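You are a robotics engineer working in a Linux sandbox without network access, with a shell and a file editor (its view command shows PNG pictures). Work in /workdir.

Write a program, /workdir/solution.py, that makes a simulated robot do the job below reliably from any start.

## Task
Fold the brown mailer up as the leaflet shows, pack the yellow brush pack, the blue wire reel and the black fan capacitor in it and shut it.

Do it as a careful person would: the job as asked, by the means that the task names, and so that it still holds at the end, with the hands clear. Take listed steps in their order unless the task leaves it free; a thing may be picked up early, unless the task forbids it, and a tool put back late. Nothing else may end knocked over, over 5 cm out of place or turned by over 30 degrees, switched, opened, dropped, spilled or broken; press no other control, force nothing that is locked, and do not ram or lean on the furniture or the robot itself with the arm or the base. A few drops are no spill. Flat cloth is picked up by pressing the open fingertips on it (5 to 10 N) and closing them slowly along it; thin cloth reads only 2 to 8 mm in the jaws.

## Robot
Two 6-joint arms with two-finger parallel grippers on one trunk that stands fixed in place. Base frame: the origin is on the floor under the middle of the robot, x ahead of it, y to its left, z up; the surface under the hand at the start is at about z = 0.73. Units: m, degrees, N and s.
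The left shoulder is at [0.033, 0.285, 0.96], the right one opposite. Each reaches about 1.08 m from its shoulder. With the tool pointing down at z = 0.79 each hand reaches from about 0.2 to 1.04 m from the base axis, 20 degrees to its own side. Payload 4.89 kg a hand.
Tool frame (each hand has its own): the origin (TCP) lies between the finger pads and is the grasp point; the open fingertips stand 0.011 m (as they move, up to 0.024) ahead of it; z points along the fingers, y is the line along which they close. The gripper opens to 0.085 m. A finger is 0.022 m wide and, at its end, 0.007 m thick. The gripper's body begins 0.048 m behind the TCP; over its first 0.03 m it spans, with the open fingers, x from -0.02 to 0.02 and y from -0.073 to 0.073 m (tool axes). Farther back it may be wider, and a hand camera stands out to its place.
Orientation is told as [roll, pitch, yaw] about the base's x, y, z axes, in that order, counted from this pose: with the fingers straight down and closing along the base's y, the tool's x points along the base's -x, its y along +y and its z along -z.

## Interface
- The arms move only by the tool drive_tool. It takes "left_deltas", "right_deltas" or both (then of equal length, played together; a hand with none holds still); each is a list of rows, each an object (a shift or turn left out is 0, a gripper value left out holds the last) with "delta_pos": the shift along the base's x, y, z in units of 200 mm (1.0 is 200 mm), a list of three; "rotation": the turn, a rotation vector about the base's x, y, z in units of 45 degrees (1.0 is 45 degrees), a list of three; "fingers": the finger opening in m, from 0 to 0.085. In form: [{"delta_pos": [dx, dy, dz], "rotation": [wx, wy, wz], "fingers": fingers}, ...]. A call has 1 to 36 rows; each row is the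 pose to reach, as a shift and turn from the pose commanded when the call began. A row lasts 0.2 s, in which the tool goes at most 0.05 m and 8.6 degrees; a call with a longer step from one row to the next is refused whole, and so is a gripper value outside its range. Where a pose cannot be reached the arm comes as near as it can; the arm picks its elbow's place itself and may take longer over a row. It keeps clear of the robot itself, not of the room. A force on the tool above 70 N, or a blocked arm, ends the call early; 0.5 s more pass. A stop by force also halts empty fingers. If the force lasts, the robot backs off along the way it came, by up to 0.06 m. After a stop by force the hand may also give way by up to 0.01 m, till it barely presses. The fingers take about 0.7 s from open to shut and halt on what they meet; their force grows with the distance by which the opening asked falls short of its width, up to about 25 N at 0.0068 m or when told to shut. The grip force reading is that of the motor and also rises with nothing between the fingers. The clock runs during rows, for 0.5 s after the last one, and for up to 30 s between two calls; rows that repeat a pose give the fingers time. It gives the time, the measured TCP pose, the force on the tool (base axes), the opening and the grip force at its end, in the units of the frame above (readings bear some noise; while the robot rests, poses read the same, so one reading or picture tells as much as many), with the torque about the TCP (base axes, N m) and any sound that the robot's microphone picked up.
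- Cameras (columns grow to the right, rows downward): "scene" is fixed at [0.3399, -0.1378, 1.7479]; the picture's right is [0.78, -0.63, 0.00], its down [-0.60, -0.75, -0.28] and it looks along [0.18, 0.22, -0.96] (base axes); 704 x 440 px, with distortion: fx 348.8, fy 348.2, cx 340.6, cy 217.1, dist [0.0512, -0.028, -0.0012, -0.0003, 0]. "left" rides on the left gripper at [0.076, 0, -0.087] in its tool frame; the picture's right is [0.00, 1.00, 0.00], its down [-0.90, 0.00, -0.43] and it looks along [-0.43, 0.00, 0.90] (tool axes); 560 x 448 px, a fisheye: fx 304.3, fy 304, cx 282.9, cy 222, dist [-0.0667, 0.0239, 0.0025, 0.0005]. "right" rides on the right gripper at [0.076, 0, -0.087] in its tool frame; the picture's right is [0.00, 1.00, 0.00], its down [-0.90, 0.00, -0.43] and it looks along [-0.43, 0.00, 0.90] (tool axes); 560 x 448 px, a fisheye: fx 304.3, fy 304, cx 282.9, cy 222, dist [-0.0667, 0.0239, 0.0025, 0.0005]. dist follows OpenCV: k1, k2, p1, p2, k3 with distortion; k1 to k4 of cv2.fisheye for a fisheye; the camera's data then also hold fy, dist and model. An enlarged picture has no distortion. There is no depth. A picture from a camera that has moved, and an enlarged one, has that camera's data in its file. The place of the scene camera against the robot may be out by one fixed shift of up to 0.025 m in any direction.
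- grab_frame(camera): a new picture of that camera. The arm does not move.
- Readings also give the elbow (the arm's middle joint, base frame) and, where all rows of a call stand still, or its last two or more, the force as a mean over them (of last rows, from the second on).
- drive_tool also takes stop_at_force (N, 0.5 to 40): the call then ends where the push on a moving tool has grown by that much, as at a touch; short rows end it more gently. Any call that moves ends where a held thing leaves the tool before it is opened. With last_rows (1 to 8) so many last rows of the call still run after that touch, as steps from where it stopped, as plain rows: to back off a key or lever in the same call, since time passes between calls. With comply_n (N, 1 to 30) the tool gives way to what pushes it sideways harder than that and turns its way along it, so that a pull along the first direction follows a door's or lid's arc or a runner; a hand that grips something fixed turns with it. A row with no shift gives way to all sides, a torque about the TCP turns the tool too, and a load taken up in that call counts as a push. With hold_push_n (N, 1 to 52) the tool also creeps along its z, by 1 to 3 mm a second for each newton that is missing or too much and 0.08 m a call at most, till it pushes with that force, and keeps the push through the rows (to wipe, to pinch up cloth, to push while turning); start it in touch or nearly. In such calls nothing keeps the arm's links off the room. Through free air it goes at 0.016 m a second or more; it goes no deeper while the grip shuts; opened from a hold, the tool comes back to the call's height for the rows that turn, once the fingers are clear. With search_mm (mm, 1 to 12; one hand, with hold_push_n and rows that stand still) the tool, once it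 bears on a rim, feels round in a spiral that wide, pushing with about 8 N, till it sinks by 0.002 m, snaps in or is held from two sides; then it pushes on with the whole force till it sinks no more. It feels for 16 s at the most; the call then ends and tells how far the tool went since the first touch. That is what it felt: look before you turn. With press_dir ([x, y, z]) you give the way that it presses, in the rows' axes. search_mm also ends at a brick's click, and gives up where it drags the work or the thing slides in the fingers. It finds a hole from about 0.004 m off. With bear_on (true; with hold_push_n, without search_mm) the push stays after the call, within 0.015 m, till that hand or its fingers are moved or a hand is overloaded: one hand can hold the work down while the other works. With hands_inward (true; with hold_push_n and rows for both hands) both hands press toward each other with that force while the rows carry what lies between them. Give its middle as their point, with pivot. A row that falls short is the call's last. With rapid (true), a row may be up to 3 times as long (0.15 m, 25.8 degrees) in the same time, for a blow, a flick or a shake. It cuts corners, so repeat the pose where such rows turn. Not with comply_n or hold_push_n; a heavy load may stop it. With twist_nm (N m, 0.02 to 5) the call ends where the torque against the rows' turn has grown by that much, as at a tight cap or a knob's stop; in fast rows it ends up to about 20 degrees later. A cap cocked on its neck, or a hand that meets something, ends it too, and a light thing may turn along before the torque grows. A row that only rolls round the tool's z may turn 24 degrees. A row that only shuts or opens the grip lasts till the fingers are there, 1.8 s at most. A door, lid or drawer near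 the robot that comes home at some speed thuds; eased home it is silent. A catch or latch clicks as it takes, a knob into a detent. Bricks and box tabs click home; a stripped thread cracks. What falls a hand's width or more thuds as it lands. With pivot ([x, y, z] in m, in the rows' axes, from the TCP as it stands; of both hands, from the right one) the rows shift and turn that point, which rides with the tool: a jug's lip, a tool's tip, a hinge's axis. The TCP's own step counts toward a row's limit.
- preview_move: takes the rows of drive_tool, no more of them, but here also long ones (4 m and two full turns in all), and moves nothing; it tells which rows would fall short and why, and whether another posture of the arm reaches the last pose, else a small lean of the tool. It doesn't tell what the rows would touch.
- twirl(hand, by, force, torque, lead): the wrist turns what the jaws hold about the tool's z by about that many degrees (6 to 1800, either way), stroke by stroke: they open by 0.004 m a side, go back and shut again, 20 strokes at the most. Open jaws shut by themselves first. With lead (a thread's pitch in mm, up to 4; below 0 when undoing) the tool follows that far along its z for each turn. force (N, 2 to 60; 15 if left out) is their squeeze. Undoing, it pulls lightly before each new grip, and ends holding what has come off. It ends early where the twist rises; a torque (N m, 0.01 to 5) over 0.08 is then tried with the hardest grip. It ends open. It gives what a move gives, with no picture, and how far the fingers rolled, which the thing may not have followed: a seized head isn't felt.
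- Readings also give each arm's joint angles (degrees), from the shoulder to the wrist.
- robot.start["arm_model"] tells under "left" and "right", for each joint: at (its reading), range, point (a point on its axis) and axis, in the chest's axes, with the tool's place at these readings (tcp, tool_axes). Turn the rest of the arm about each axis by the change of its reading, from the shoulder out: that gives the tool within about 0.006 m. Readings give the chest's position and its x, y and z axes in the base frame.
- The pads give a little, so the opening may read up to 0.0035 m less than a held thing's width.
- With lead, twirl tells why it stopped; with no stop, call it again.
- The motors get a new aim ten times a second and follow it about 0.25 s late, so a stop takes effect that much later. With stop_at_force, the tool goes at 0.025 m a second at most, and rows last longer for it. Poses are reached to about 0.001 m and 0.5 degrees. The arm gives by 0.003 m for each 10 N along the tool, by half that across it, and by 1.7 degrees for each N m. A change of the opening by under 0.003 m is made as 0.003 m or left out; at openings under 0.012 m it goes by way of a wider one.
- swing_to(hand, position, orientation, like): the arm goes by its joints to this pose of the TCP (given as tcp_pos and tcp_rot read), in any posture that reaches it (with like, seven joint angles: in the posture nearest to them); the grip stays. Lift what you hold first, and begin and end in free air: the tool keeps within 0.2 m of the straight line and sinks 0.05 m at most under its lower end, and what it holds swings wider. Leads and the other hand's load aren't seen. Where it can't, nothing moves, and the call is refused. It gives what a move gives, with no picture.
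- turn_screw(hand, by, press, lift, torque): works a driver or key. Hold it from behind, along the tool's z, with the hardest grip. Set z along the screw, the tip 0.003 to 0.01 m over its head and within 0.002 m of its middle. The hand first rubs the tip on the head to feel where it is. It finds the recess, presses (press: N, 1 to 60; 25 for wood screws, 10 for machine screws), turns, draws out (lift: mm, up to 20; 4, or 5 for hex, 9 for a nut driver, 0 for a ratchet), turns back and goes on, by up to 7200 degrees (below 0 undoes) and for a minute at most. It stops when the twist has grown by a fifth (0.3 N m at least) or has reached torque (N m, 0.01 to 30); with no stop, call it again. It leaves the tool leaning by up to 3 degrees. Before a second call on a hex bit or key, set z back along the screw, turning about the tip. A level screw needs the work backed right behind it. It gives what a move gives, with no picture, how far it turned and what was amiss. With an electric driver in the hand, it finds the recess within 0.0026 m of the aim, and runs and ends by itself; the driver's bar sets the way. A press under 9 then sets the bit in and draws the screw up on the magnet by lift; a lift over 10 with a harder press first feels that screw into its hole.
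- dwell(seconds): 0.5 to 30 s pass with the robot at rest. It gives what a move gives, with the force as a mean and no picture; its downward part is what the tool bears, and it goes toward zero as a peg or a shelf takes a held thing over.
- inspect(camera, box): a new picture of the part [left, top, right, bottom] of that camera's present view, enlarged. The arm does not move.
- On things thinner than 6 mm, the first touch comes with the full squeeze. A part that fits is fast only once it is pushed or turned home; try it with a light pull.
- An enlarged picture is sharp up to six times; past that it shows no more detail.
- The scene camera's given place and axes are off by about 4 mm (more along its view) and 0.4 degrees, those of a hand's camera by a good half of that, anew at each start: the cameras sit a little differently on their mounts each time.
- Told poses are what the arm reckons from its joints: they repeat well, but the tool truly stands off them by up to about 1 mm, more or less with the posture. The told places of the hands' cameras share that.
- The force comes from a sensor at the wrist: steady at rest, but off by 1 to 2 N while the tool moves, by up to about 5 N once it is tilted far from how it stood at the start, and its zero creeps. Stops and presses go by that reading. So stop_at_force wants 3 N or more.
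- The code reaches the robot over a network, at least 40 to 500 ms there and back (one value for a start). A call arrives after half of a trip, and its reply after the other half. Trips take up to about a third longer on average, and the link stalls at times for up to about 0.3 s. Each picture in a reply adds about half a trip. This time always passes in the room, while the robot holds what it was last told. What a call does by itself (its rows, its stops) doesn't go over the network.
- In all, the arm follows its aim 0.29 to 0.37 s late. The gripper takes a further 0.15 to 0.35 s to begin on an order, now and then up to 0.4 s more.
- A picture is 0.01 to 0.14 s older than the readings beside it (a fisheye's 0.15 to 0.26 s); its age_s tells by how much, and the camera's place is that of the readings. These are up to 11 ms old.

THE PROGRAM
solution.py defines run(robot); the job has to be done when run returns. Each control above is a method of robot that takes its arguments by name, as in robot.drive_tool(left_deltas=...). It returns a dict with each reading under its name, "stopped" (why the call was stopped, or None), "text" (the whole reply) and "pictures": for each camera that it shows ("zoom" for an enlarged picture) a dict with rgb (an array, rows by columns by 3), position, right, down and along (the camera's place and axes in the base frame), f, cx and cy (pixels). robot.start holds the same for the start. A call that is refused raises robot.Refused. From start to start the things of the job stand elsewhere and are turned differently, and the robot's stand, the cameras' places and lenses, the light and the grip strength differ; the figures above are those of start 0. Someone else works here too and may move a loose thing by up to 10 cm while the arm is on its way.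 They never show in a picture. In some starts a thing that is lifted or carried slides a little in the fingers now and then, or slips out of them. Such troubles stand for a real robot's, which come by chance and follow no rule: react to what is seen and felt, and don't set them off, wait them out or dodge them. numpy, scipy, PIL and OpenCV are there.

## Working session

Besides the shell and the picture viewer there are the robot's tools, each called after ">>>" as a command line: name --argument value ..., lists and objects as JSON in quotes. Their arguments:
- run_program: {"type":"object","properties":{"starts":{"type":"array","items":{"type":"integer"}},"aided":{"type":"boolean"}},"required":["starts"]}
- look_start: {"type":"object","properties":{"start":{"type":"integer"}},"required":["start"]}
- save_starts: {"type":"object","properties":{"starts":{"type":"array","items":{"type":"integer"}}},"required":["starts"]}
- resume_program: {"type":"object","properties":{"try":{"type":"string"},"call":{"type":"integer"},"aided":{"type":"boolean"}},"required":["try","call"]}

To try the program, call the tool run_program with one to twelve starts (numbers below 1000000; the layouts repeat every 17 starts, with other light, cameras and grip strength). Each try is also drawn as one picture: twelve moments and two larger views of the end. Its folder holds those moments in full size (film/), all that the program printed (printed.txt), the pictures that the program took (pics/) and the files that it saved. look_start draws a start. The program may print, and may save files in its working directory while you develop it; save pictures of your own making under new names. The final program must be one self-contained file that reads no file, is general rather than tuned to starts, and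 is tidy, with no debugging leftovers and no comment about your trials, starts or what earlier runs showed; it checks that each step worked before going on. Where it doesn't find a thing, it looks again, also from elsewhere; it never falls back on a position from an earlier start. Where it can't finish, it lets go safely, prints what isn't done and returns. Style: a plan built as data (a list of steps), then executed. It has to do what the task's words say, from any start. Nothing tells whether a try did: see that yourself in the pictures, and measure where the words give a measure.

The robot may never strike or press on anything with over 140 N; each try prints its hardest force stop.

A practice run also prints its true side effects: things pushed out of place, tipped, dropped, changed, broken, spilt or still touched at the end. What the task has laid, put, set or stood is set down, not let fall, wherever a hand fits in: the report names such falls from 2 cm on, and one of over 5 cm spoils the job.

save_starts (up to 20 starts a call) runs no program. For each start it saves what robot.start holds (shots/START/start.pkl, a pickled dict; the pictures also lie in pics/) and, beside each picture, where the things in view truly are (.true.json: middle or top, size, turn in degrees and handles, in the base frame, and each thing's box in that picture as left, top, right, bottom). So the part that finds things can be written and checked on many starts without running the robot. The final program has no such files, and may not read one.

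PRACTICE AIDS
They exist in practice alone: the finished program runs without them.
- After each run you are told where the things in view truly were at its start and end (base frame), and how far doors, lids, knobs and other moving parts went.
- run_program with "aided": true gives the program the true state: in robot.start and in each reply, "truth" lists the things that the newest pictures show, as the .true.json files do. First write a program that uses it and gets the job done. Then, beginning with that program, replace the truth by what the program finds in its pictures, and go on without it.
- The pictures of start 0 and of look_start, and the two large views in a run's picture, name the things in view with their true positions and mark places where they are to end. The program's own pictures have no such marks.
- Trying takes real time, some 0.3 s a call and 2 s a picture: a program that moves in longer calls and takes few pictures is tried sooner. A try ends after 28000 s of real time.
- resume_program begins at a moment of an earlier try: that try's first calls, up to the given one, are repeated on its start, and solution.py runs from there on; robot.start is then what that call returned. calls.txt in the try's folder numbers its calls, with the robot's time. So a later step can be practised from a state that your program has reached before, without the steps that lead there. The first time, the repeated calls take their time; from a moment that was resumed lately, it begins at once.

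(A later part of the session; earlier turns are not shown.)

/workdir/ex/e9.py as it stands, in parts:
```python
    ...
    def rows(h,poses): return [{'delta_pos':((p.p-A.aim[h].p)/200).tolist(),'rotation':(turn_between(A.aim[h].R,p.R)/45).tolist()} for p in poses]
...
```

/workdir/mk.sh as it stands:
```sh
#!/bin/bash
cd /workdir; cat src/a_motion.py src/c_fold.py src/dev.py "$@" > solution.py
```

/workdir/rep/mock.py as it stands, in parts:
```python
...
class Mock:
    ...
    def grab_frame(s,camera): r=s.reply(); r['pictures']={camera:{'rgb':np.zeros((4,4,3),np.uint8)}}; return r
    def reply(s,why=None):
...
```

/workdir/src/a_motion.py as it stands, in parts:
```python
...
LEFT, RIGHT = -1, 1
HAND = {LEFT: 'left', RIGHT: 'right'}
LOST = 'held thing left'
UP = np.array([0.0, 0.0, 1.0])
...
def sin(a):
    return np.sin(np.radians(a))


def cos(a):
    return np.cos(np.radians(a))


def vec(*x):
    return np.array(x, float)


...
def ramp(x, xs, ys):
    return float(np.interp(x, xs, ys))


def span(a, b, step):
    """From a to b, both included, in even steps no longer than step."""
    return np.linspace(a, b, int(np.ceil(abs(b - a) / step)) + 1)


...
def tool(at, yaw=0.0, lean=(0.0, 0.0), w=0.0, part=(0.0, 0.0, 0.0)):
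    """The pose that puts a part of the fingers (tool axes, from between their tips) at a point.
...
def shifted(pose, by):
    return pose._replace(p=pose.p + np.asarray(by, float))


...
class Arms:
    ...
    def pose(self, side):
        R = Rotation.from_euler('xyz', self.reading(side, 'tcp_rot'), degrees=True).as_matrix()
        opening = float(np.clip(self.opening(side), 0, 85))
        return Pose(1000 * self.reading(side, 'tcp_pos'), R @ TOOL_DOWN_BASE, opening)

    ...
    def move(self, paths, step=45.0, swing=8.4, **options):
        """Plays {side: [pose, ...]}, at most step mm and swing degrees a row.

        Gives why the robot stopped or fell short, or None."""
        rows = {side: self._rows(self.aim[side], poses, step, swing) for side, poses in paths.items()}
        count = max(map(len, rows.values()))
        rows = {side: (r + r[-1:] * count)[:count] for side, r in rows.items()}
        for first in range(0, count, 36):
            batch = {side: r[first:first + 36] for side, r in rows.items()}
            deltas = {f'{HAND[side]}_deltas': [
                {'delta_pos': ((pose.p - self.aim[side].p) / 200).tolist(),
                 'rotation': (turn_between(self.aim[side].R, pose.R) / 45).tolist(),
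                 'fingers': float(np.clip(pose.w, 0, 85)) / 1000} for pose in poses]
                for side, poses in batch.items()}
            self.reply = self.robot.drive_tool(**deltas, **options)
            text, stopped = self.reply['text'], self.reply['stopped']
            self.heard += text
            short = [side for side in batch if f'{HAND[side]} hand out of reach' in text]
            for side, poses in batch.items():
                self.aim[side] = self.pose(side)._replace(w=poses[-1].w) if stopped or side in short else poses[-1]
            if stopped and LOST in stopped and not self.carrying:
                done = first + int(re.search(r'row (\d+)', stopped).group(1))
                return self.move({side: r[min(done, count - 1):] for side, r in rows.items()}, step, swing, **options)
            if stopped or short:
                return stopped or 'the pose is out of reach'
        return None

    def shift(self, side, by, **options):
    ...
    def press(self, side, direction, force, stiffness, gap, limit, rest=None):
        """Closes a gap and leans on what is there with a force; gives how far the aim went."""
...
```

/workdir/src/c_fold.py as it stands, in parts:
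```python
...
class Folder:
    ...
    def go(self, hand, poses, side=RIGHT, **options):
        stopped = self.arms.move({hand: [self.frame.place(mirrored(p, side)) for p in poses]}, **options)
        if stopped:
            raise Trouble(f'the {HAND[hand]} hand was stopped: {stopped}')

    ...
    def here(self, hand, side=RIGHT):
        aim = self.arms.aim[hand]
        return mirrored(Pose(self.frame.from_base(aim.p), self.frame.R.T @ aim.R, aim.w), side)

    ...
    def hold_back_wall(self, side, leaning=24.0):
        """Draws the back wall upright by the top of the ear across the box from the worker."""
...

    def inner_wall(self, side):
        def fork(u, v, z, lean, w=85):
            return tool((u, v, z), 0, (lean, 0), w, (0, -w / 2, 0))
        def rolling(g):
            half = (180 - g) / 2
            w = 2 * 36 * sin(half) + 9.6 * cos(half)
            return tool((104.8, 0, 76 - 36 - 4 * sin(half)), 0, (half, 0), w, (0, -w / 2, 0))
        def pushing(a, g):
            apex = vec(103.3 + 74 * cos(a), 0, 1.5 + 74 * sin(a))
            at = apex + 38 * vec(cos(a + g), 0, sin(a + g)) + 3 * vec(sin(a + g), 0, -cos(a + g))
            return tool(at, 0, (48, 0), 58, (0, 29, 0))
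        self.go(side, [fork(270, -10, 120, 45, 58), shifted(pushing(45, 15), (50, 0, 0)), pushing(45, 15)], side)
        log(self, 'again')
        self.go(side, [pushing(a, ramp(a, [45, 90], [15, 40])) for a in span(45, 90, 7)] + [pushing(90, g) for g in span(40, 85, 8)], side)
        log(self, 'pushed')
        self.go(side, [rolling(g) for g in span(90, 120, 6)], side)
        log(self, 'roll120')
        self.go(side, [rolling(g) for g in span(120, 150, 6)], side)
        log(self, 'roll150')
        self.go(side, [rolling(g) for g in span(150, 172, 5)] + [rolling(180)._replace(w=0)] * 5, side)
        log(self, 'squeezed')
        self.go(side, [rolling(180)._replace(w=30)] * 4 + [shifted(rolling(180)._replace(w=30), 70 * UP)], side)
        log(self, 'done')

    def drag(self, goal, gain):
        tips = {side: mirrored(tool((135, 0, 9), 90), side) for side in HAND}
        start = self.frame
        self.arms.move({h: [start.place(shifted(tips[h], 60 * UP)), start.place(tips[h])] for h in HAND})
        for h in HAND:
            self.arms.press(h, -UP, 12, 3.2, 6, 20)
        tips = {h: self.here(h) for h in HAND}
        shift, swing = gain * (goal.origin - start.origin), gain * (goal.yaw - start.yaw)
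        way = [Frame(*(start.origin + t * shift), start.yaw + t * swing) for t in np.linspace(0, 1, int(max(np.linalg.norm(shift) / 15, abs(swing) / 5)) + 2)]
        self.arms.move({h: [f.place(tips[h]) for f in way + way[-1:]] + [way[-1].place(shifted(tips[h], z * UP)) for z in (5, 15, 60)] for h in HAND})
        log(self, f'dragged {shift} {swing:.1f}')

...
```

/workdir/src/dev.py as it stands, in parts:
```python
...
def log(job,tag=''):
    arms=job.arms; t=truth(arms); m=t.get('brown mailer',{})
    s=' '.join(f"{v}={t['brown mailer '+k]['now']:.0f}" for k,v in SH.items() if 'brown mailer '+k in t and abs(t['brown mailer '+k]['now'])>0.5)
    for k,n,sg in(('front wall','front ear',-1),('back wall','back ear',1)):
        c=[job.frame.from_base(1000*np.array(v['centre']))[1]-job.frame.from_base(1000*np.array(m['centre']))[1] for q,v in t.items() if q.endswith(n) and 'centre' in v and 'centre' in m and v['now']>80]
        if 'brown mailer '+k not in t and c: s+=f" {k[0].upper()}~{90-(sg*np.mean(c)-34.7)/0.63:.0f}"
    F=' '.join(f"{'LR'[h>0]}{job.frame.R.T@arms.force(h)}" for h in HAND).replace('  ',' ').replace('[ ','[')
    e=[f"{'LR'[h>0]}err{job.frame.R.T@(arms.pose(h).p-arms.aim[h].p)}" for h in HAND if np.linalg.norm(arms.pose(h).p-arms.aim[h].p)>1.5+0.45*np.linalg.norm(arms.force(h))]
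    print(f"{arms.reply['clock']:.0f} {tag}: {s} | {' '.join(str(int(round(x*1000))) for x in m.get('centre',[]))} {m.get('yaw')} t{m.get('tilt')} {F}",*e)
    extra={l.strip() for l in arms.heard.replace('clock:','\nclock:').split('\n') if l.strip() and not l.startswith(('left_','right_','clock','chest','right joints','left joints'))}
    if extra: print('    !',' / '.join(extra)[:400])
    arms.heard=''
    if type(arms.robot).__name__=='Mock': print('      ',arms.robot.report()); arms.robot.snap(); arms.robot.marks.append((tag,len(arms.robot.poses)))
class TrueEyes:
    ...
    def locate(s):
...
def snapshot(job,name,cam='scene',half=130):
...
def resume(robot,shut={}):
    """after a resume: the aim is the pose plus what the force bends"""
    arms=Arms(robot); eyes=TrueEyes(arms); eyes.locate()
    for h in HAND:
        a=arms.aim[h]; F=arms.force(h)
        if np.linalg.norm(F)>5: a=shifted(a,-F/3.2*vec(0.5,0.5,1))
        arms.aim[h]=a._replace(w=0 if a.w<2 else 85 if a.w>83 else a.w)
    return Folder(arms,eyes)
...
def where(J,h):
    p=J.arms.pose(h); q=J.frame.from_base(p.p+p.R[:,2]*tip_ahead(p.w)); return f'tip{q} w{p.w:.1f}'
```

>>> resume_program --try "runs/023_start4" --call 94 --aided true

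```text
start 4: the program ran to its end; ended at 282 s after 22 calls; force stops 0; side effects: none; picture: runs/027_start4/film.png
truly, at the start (base frame, m): brown mailer middle [0.53, 0.081, 0.731], turned -90.0 degrees; yellow brush pack middle [0.509, -0.268, 0.738], turned -179.0 degrees; brown mailer inside top [0.534, 0.081, 0.733], turned -90.0 degrees; blue wire reel middle [0.604, -0.215, 0.738], turned -136.0 degrees; black fan capacitor middle [0.59, 0.395, 0.738], turned 106.0 degrees; brown mailer right inner wall middle [0.531, -0.138, 0.731], turned to 0.0 degrees (shut 90.0, open 0.0); brown mailer right back ear middle [0.63, -0.047, 0.731], turned to 0.0 degrees (shut 90.0, open 0.0); brown mailer right wall top middle [0.531, -0.099, 0.731], turned to 0.0 degrees (shut 90.0, open 0.0); brown mailer right lid wing middle [0.73, -0.037, 0.731], turned to 0.0 degrees (shut 90.0, open 0.0); brown mailer right outer wall middle [0.531, -0.059, 0.731], turned to 0.0 degrees (shut 90.0, open 0.0); brown mailer left outer wall middle [0.529, 0.221, 0.731], turned to 0.0 degrees (shut 90.0, open 0.0); brown mailer left wall top middle [0.529, 0.261, 0.731], turned to 0.0 degrees (shut 90.0, open 0.0); brown mailer left front ear middle [0.43, 0.21, 0.731], turned to -0.0 degrees (shut 90.0, open 0.0); brown mailer left inner wall middle [0.529, 0.3, 0.731], turned to 0.0 degrees (shut 90.0, open 0.0); brown mailer left back ear middle [0.628, 0.211, 0.731], turned to 0.0 degrees (shut 90.0, open 0.0); brown mailer front wall middle [0.429, 0.081, 0.731], turned to 0.0 degrees (shut 90.0, open 0.0)
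truly, at the end (base frame, m): brown mailer middle [0.427, 0.05, 0.731], turned -91.0 degrees; yellow brush pack middle [0.509, -0.268, 0.738], turned -179.0 degrees; brown mailer inside top [0.431, 0.05, 0.733], turned -91.0 degrees; blue wire reel middle [0.604, -0.215, 0.738], turned -136.0 degrees; black fan capacitor middle [0.59, 0.395, 0.738], turned 106.0 degrees; brown mailer right wall top middle [0.426, -0.05, 0.806], turned to 72.0 degrees (shut 90.0, open 0.0); brown mailer left lid wing middle [0.488, 0.169, 0.867], turned to 0.0 degrees (shut 90.0, open 0.0); brown mailer right lid wing middle [0.486, -0.07, 0.867], turned to 0.9 degrees (shut 90.0, open 0.0); brown mailer right inner wall middle [0.426, -0.047, 0.771], turned to 107.2 degrees (shut 90.0, open 0.0); brown mailer right outer wall middle [0.426, -0.054, 0.768], turned to 89.9 degrees (shut 90.0, open 0.0); brown mailer right front ear middle [0.387, -0.05, 0.77], turned to 89.6 degrees (shut 90.0, open 0.0); brown mailer right back ear middle [0.461, -0.051, 0.767], turned to 89.6 degrees (shut 90.0, open 0.0); brown mailer left inner wall middle [0.429, 0.24, 0.808], turned to 1.2 degrees (shut 90.0, open 0.0); brown mailer lid middle [0.487, 0.049, 0.867], turned to 2.8 degrees (shut 90.0, open 0.0); brown mailer left wall top middle [0.429, 0.211, 0.781], turned to 1.2 degrees (shut 90.0, open 0.0); brown mailer left front ear middle [0.389, 0.15, 0.77], turned to 89.6 degrees (shut 90.0, open 0.0)
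truly, parts that move: brown mailer right inner wall turns from 90 (shut) to 0 (open) degrees: 0 at the start, 0 to 108.2 on the way, 107.2 at the end; brown mailer right back ear turns from 90 (shut) to 0 (open) degrees: 0 at the start, 0 to 91.5 on the way, 89.6 at the end; brown mailer right wall top turns from 90 (shut) to 0 (open) degrees: 0 at the start, 0 to 81.8 on the way, 72 at the end; brown mailer right lid wing turns from 90 (shut) to 0 (open) degrees: 0 at the start, 0 to 0.9 on the way, 0.9 at the end; brown mailer right outer wall turns from 90 (shut) to 0 (open) degrees: 0 at the start, 0 to 90.4 on the way, 89.9 at the end; brown mailer left outer wall turns from 90 (shut) to 0 (open) degrees: 0 at the start, 0 to 40.8 on the way, 40.4 at the end; brown mailer left wall top turns from 90 (shut) to 0 (open) degrees: 0 at the start, 0 to 1.2 on the way, 1.2 at the end; brown mailer left front ear turns from 90 (shut) to 0 (open) degrees: -0 at the start, -0 to 89.7 on the way, 89.6 at the end
250 on ear 3.3: F=82 B=66 lid=4 lfe=90 lbe=91 lo=41 lt=1 li=1 rt=1 ri=1 | 425 50 732 -90.0 t0 L[-1.2 0.8 3.3] R[-0.7 -0.1 0.6]
252 drawn: F=82 B=86 lid=4 lfe=90 lbe=90 lo=41 lt=1 li=1 ri=1 rw=1 | 425 50 732 -90.0 t0 L[-0. -0.5 5.1] R[-0.7 0.1 0.5]
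256 held: F=82 B=87 lid=4 lfe=90 lbe=90 lo=41 lt=1 li=1 ri=1 rw=1 | 425 50 732 -90.0 t0 L[-1.9 -2.1 10.3] R[-0.6 0.2 0.7]
264 roll150 tip[91.4 -0.2 43.8] w27.9 f1.2: lfe=90 rfe=89 lbe=91 rbe=90 lo=41 lt=1 li=1 ro=88 rt=75 ri=74 F~83 B~87 | 425 50 731 -90.0 t0 L[-0.7 -2.6 11. ] R[-1.4 0.3 2.5]
266 low tip[87.  -0.1 14.1] w36.7 f2.1: lfe=90 rfe=92 lbe=91 rbe=90 lo=41 lt=1 li=1 ro=90 rt=81 ri=76 F~83 B~87 | 425 50 731 -90.0 t0 L[-0.1 -2.4 10.3] R[3.1 -0.8 7.3]
268 w30 tip[90.3  0.1 13.1] w27.2 f1.4: lfe=90 rfe=92 lbe=91 rbe=92 lo=41 lt=1 li=1 ro=90 rt=82 ri=82 F~83 B~87 | 425 51 731 -90.0 t0 L[-0.8 -2. 10.6] R[0.7 -0.  6.4]
269 w24 tip[92.  -0.2 12.9] w23.5 f1.9: lfe=90 rfe=91 lbe=91 rbe=90 lo=41 lt=1 li=1 ro=90 rt=82 ri=85 F~84 B~87 | 425 51 731 -90.0 t0 L[-0.8 -2.1 10.6] R[-0.9 0.  5.8]
272 w18 tip[96.  -0.4 11.3] w18.4 f0.1: lfe=90 rfe=90 lbe=94 rbe=90 lo=40 lt=1 li=1 ro=90 rt=71 ri=108 F~82 B~90 | 427 53 731 -91.0 t0 L[-0.6 0.3 1.7] R[-0.4 -0.8 0.1] Lerr[-0.2 -0.8  5. ]
    ! stopped in row 3 (right hand): the held thing left the tool; the commanded pose is now the measured one
274 w12 tip[99.1 -0.4 11.1] w12.2 f1.2: lfe=90 rfe=90 lbe=91 rbe=90 lo=40 lt=1 li=1 ro=90 rt=72 ri=107 F~82 B~90 | 427 51 731 -91.0 t0 L[-0.4 -0.1 1.5] R[-1.6 0.4 -0.5] Lerr[-0.2 -0.8  5. ]
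276 squeezed tip[99.8  0.1 11.1] w9.2 f44.3: lfe=90 rfe=90 lbe=90 rbe=90 lo=40 lt=1 li=1 ro=90 rt=72 ri=108 F~82 B~90 | 427 50 732 -91.0 t0 L[-0.5 -0.8 1.5] R[-1.8 0.7 -0.4] Lerr[-0.1 -0.9  5. ]
279 done tip[100.4  -0.7 112.1] w29.9 f0.1: lfe=90 rfe=90 lbe=90 lo=40 lt=1 li=1 ro=90 rt=72 ri=107 rw=1 F~83 B~88 | 427 50 731 -91.0 t0 L[-1.3 0.1 1.8] R[-0.1 0.  0.4] Lerr[-0.1 -0.8  5. ]
281 let go tip[100.1  -0.3 111.7] w29.9 f0.1: lid=3 lfe=90 rfe=90 rbe=90 lt=1 li=1 ro=90 rt=72 ri=107 rw=1 F~83 B~91 | 427 50 731 -91.0 t0 L[-0.5 1.2 -2.1] R[-0.1 -0.6 0.2] Lerr[-0.1 -0.4  3.4]
```

```bash
cd /workdir && python - <<'EOF'
s=open('src/a_motion.py').read()
old=s[s.index("            short = [side for side in batch"):s.index("            if stopped or short:")]
new='''            short = [side for side in batch if f'{HAND[side]} hand out of reach' in text]
            self.aim.update({side: poses[-1] for side, poses in batch.items()})
            meant = dict(self.aim)
            for side in HAND if stopped else short:
                self.aim[side] = self.pose(side)._replace(w=meant[side].w)
            if stopped and LOST in stopped and not self.carrying:
                done = first + int(re.search(r'row (\\d+)', stopped).group(1))
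                rest = {side: rows[side][min(done, count - 1):] if side in rows else [meant[side]] for side in HAND}
                return self.move(rest, step, swing, **options)
'''
s=s.replace(old,new)
open('src/a_motion.py','w').write(s)
s=open('src/c_fold.py').read()
a=s.index('    def inner_wall(self, side):'); b=s.index('    def drag(self')
s=s[:a]+'''    def inner_wall(self, side):
        def fork(u, v, z, lean, w=85):
            return tool((u, v, z), 0, (lean, 0), w, (0, -w / 2, 0))
        def rolling(g):
            half = (180 - g) / 2
            w = 2 * 36 * sin(half) + 9.6 * cos(half)
            return fork(104.8, 0, 76 - 36 - 4 * sin(half), half, w)
        def pushing(a, g):
            apex = vec(103.3 + 74 * cos(a), 0, 1.5 + 74 * sin(a))
            at = apex + 38 * vec(cos(a + g), 0, sin(a + g)) + 3 * vec(sin(a + g), 0, -cos(a + g))
            return tool(at, 0, (48, 0), 58, (0, 29, 0))
        self.go(side, [fork(270, -10, 120, 45, 58), shifted(pushing(45, 15), (50, 0, 0))]
                + [pushing(a, ramp(a, [45, 90], [15, 40])) for a in span(45, 90, 7)] + [pushing(90, g) for g in span(40, 85, 8)], side)
        log(self, 'pushed')
        self.go(side, [rolling(g) for g in span(90, 150, 6)] + [rolling(150)] * 2, side)
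        log(self, 'roll150')
        self.go(side, [fork(105.5, 0, z, ramp(z, [11, 39], [0, 15]), ramp(z, [11, 39], [38, 29])) for z in span(39, 11, 6)], side)
        self.go(side, [fork(105, 0, 11, 0, w) for w in (30, 30, 24, 24, 18, 18, 12, 12)] + [fork(105, 0, 11, 0, 10)._replace(w=0)] * 3, side)
        log(self, 'squeezed ' + where(self, side))
        loose = fork(105, 0, 11, 0, 10)._replace(w=26)
        self.go(side, [loose] * 4 + [shifted(loose, 90 * UP)], side)
        log(self, 'done')

    def seat_wall(self, side):
        on_top = tool((98, -10, 83), 0)
        self.go(side, [shifted(on_top, 15 * UP)] * 3 + [on_top] * 3, side)
        rest = self.arms.force(side)
        for force in (8, 16, 26):
            self.arms.press(side, -UP, force, 3.0, 5 * (force < 10), 20, rest)
            log(self, f'seat {force} ' + where(self, side))

'''+s[b:]
open('src/c_fold.py','w').write(s)
s=open('src/dev.py').read()
s=s.replace("    if extra: print","    extra|=set(re.findall(r'[^\\n]{0,40}(?:click|sound|thud|heard)[^\\n]{0,60}',arms.heard))\n    if extra: print")
open('src/dev.py','w').write(s)
EOF
cat > ex/e10.py <<'EOF'
def run(robot):
    J=resume(robot); J.arms.reply={**J.arms.reply,**robot.grab_frame(camera='scene')}; J.eyes.locate(); side=RIGHT
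    try:
        J.hold_back_wall(RIGHT,24); J.inner_wall(RIGHT); J.eyes.locate()
        J.go(LEFT,[shifted(J.here(LEFT),(0,-30,60)),tool((-250,-30,220),0,(-30,0),58)]); log(J,'let go')
        J.seat_wall(RIGHT); print(J.arms.reply['text'][-600:], [k for k in J.arms.reply])
        J.go(RIGHT,[shifted(J.here(RIGHT),12*UP)]*3); log(J,'lifted'); snapshot(J,'first','right')
        J.arms.press(RIGHT,-UP,20,3.2,5,20)
        J.inner_wall(LEFT); J.eyes.locate(); J.go(RIGHT,[shifted(J.here(RIGHT),(40,-30,100))]); J.seat_wall(LEFT)
        J.go(LEFT,[shifted(J.here(LEFT),(-60,-30,120))]); log(J,'free')
    except Trouble as e: print(e); log(J,'fail')
    snapshot(J,'z_end',half=100)
EOF
./mk.sh ex/e10.py
```

```text
(no output)
```

>>> resume_program --try "runs/023_start4" --call 94 --aided true

```text
start 4: the program ran to its end; ended at 323 s after 43 calls; force stops 0; side effects: none; picture: runs/028_start4/film.png
truly, at the start (base frame, m): brown mailer middle [0.53, 0.081, 0.731], turned -90.0 degrees; yellow brush pack middle [0.509, -0.268, 0.738], turned -179.0 degrees; brown mailer inside top [0.534, 0.081, 0.733], turned -90.0 degrees; blue wire reel middle [0.604, -0.215, 0.738], turned -136.0 degrees; black fan capacitor middle [0.59, 0.395, 0.738], turned 106.0 degrees; brown mailer right inner wall middle [0.531, -0.138, 0.731], turned to 0.0 degrees (shut 90.0, open 0.0); brown mailer right back ear middle [0.63, -0.047, 0.731], turned to 0.0 degrees (shut 90.0, open 0.0); brown mailer right wall top middle [0.531, -0.099, 0.731], turned to 0.0 degrees (shut 90.0, open 0.0); brown mailer right lid wing middle [0.73, -0.037, 0.731], turned to 0.0 degrees (shut 90.0, open 0.0); brown mailer right outer wall middle [0.531, -0.059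, 0.731], turned to 0.0 degrees (shut 90.0, open 0.0); brown mailer left outer wall middle [0.529, 0.221, 0.731], turned to 0.0 degrees (shut 90.0, open 0.0); brown mailer left wall top middle [0.529, 0.261, 0.731], turned to 0.0 degrees (shut 90.0, open 0.0); brown mailer left front ear middle [0.43, 0.21, 0.731], turned to -0.0 degrees (shut 90.0, open 0.0); brown mailer left inner wall middle [0.529, 0.3, 0.731], turned to 0.0 degrees (shut 90.0, open 0.0); brown mailer left back ear middle [0.628, 0.211, 0.731], turned to 0.0 degrees (shut 90.0, open 0.0); brown mailer front wall middle [0.429, 0.081, 0.731], turned to 0.0 degrees (shut 90.0, open 0.0)
truly, at the end (base frame, m): brown mailer middle [0.425, 0.05, 0.731], turned -91.0 degrees; yellow brush pack middle [0.509, -0.268, 0.738], turned -179.0 degrees; brown mailer inside top [0.429, 0.05, 0.733], turned -91.0 degrees; blue wire reel middle [0.604, -0.215, 0.738], turned -136.0 degrees; black fan capacitor middle [0.59, 0.395, 0.738], turned 106.0 degrees; brown mailer right lid wing middle [0.486, -0.071, 0.867], turned to 0.4 degrees (shut 90.0, open 0.0); brown mailer right wall top middle [0.423, -0.051, 0.804], turned to 92.9 degrees (shut 90.0, open 0.0); brown mailer left lid wing middle [0.489, 0.168, 0.867], turned to 0.0 degrees (shut 90.0, open 0.0); brown mailer left wall top middle [0.426, 0.15, 0.805], turned to 87.0 degrees (shut 90.0, open 0.0); brown mailer right front ear middle [0.388, -0.05, 0.767], turned to 89.6 degrees (shut 90.0, open 0.0); brown mailer right outer wall middle [0.423, -0.054, 0.768], turned to 89.6 degrees (shut 90.0, open 0.0); brown mailer right inner wall middle [0.423, -0.047, 0.768], turned to 86.5 degrees (shut 90.0, open 0.0); brown mailer right back ear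 middle [0.459, -0.051, 0.767], turned to 89.6 degrees (shut 90.0, open 0.0); brown mailer tuck flap middle [0.484, 0.049, 0.962], turned to 0.6 degrees (shut 90.0, open 0.0); brown mailer lid middle [0.488, 0.049, 0.867], turned to 2.6 degrees (shut 90.0, open 0.0); brown mailer left front ear middle [0.391, 0.15, 0.767], turned to 89.6 degrees (shut 90.0, open 0.0)
truly, parts that move: brown mailer right inner wall turns from 90 (shut) to 0 (open) degrees: 0 at the start, 0 to 109.5 on the way, 86.5 at the end; brown mailer right back ear turns from 90 (shut) to 0 (open) degrees: 0 at the start, 0 to 90.1 on the way, 89.6 at the end; brown mailer right wall top turns from 90 (shut) to 0 (open) degrees: 0 at the start, 0 to 94.3 on the way, 92.9 at the end; brown mailer right lid wing turns from 90 (shut) to 0 (open) degrees: 0 at the start, 0 to 0.9 on the way, 0.4 at the end; brown mailer right outer wall turns from 90 (shut) to 0 (open) degrees: 0 at the start, 0 to 90.4 on the way, 89.6 at the end; brown mailer left outer wall turns from 90 (shut) to 0 (open) degrees: 0 at the start, 0 to 90.3 on the way, 90.1 at the end; brown mailer left wall top turns from 90 (shut) to 0 (open) degrees: 0 at the start, 0 to 99.6 on the way, 87 at the end; brown mailer left front ear turns from 90 (shut) to 0 (open) degrees: -0 at the start, -0 to 90.1 on the way, 89.6 at the end
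0
left_joint angles: [-24.9, -18.8, 0.0, 133.2, 100.4, 63.3, -29.1]
left_elbow: [-0.0611, 0.3561, 1.362]
right_tcp_pos: [0.4156, -0.0454, 0.8294]
right_tcp_rot: [0.3, -0.2, -0.6]
right_contact_force: [-4.0, 0.9, 24.3]
right_wrist_torque: [-0.13, 0.03, -0.01]
right_gripper_width: 0.0
right_finger_force: 34.5
right_joint angles: [31.3, 18.7, 0.0, 119.4, 138.4, 89.8, 31.9]
right_elbow: [0.173, -0.3429, 1.3629]
right joints allow a turn about the tool's z of: [140.0, -200.0]
chest position: [-0.0004, 0.0, 0.96]
chest axes: [[1.0, 0.0, 0.0004], [0.0, 1.0, 0.0], [-0.0004, 0.0, 1.0]] ['stopped', 'text', 'clock', 'left_tcp_pos', 'left_tcp_rot', 'left_contact_force', 'left_wrist_torque', 'left_gripper_width', 'left_finger_force', 'left_joint angles', 'left_elbow', 'right_tcp_pos', 'right_tcp_rot', 'right_contact_force', 'right_wrist_torque', 'right_gripper_width', 'right_finger_force', 'right_joint angles', 'right_elbow', "right joints allow a turn about the tool's z of", 'chest position', 'chest axes', 'truth', 'pictures']
289 lifted: F=88 B=88 lid=2 tuck=1 rfe=90 rbe=90 li=1 ro=90 rt=90 ri=90 | 427 51 731 -91.0 t0 L[1.7 -0.2 -0.1] R[-0.7 -0.4 0.2]
296 pushed: lfe=90 rfe=90 lbe=90 rbe=90 lo=90 lt=70 li=11 ro=90 rt=92 ri=89 F~88 B~86 | 427 51 731 -91.0 t0 L[1.9 1. 1.6] R[2.6 -4.9 22.9]
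301 roll150: lfe=90 rfe=90 lbe=90 rbe=90 lo=90 lt=99 li=46 ro=90 rt=94 ri=87 F~88 B~86 | 427 51 731 -91.0 t0 L[1.3 1. 3.8] R[-0.8 -4. 24.7]
    ! stopped in row 13 (left hand): the held thing left the tool; the commanded pose is now the measured one
306 squeezed tip[-99.9   0.6  12.4] w9.2: lfe=90 rfe=90 lbe=90 rbe=90 lo=90 lt=72 li=108 ro=90 rt=94 ri=86 F~88 B~86 | 427 51 731 -91.0 t0 L[1.6 3.2 4.8] R[-0.3 -3.5 24.8]
309 done: lfe=90 rfe=90 rbe=90 lo=90 lt=80 li=100 ro=90 rt=94 ri=86 F~88 B~85 | 427 51 731 -91.0 t0 L[-0.  0.2 0.5] R[-0.3 -2.6 24.5]
317 seat 8 tip[-97.8  -9.6  76.1] w0.0: F=89 B=89 lid=3 lfe=90 lbe=90 lo=90 lt=81 li=99 rt=93 | 426 47 731 -91.0 t0 L[0.1 -1.2 9. ] R[-0.3 -0.5 -0.3]
    ! heard: click, clickclock: 315.9 / heard: click, click
320 seat 16 tip[-97.5  -9.9  75.8] w0.0: F=89 B=89 lid=3 lfe=90 lbe=90 lo=90 lt=81 li=98 rt=93 | 426 47 731 -91.0 t0 L[0.6 -2. 17.4] R[-0.2 -0.4 -0.2]
321 seat 26 tip[-97.3  -9.9  75.3] w0.0: F=89 B=89 lid=3 lfe=90 lbe=90 lo=90 lt=87 li=92 rt=93 | 426 47 731 -91.0 t0 L[0.8 -3.3 23.8] R[-0.2 -0.4 -0.2]
322 free: lid=3 tuck=1 lfe=90 rfe=90 rbe=90 lt=87 ro=90 rt=93 ri=86 F~89 B~89 | 425 50 731 -91.0 t0 L[0.4 1.3 -0.2] R[-0.3 -0.6 0.2]
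```

```bash
cd /workdir; head -16 runs/028_start4/printed.txt | cut -c1-230; tail -5 runs/028_start4/calls.txt; python -c "
from PIL import Image
a=[Image.open('/workdir/runs/028_start4/'+n+'.png') for n in ('first','z_end')]
im=Image.new('RGB',(560+704,448)); im.paste(a[0],(0,0)); im.paste(a[1],(a[0].width,0)); im.save('/workdir/m1.png')"
```

```text
250 on ear 3.3: F=82 B=66 lid=4 lfe=90 lbe=91 lo=41 lt=1 li=1 rt=1 ri=1 | 425 50 732 -90.0 t0 L[-1.2 0.8 3.3] R[-0.7 -0.1 0.6]
252 drawn: F=82 B=86 lid=4 lfe=90 lbe=90 lo=41 lt=1 li=1 ri=1 rw=1 | 425 50 732 -90.0 t0 L[-0. -0.5 5.1] R[-0.7 0.1 0.5]
255 held: F=82 B=87 lid=4 lfe=90 lbe=90 lo=41 lt=1 li=1 ri=1 rw=1 | 425 50 732 -90.0 t0 L[-1.5 -2.5 10.2] R[-0.6 0.2 0.5]
260 pushed: lfe=90 rfe=90 lbe=91 rbe=90 lo=41 lt=1 ro=90 rt=60 ri=24 rw=1 F~82 B~87 | 425 50 732 -90.0 t0 L[-0.4 -2.9 10.1] R[1.9 -1.2 4. ]
264 roll150: lfe=90 rfe=89 lbe=91 rbe=90 lo=41 lt=1 li=1 ro=88 rt=71 ri=76 F~82 B~87 | 425 50 731 -90.0 t0 L[-0.1 -2.6 9.2] R[-2.5 0.5 2.4]
270 squeezed tip[98.8  0.6 11.8] w9.5: lfe=90 rfe=90 lbe=91 rbe=90 lo=40 lt=1 li=1 ro=90 rt=71 ri=110 F~83 B~90 | 427 51 731 -91.0 t0 L[0.2 -3.3 12.7] R[-4.8 1.8 1.5]
    ! stopped in row 10 (right hand): the held thing left the tool; the commanded pose is now the measured one
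273 done: lfe=90 rfe=90 lbe=91 rbe=90 lo=40 lt=1 ro=90 rt=71 ri=109 F~83 B~90 | 427 51 732 -91.0 t0 L[-1. -2.2 12.7] R[-0.7 -0.4 -0.3]
277 let go: F=83 B=91 lid=2 tuck=1 rfe=90 rbe=90 li=1 ro=90 rt=71 ri=109 | 427 51 731 -91.0 t0 L[1.8 0.2 -0.3] R[-0.2 -0.8 0.2]
283 seat 8 tip[97.3 -9.5 77. ] w0.0: F=84 B=84 lid=2 tuck=1 rfe=90 rbe=90 li=1 ro=90 rt=72 ri=107 | 427 51 731 -91.0 t0 L[2.1 0. -0.2] R[0.5 -2.1 7.2]
286 seat 16 tip[96.8 -9.7 76.1] w0.0: F=84 B=84 lid=2 tuck=1 rfe=90 rbe=90 li=1 ro=90 rt=80 ri=100 | 427 51 731 -91.0 t0 L[1.6 -0.1 0.1] R[0.5 -1.7 16.6]
288 seat 26 tip[96.4 -9.8 75.2] w0.0: F=88 B=88 lid=2 tuck=1 rfe=90 rbe=90 li=1 ro=90 rt=90 ri=90 | 427 51 731 -91.0 t0 L[1.9 0.1 0.1] R[-0.8 -4. 24.3]
    ! heard: click, clickclock: 288.0 / heard: click, click
_finger_force: 0.0
left_joint angles: [-24.9, -18.8, 0.0, 133.2, 100.4, 63.3, -29.1]
left_elbow: [-0.0611, 0.3561, 1.362]
133 319.6 s drive_tool
134 320.9 s drive_tool
135 322.5 s drive_tool
136 322.8 s grab_frame
137 323.1 s inspect
```

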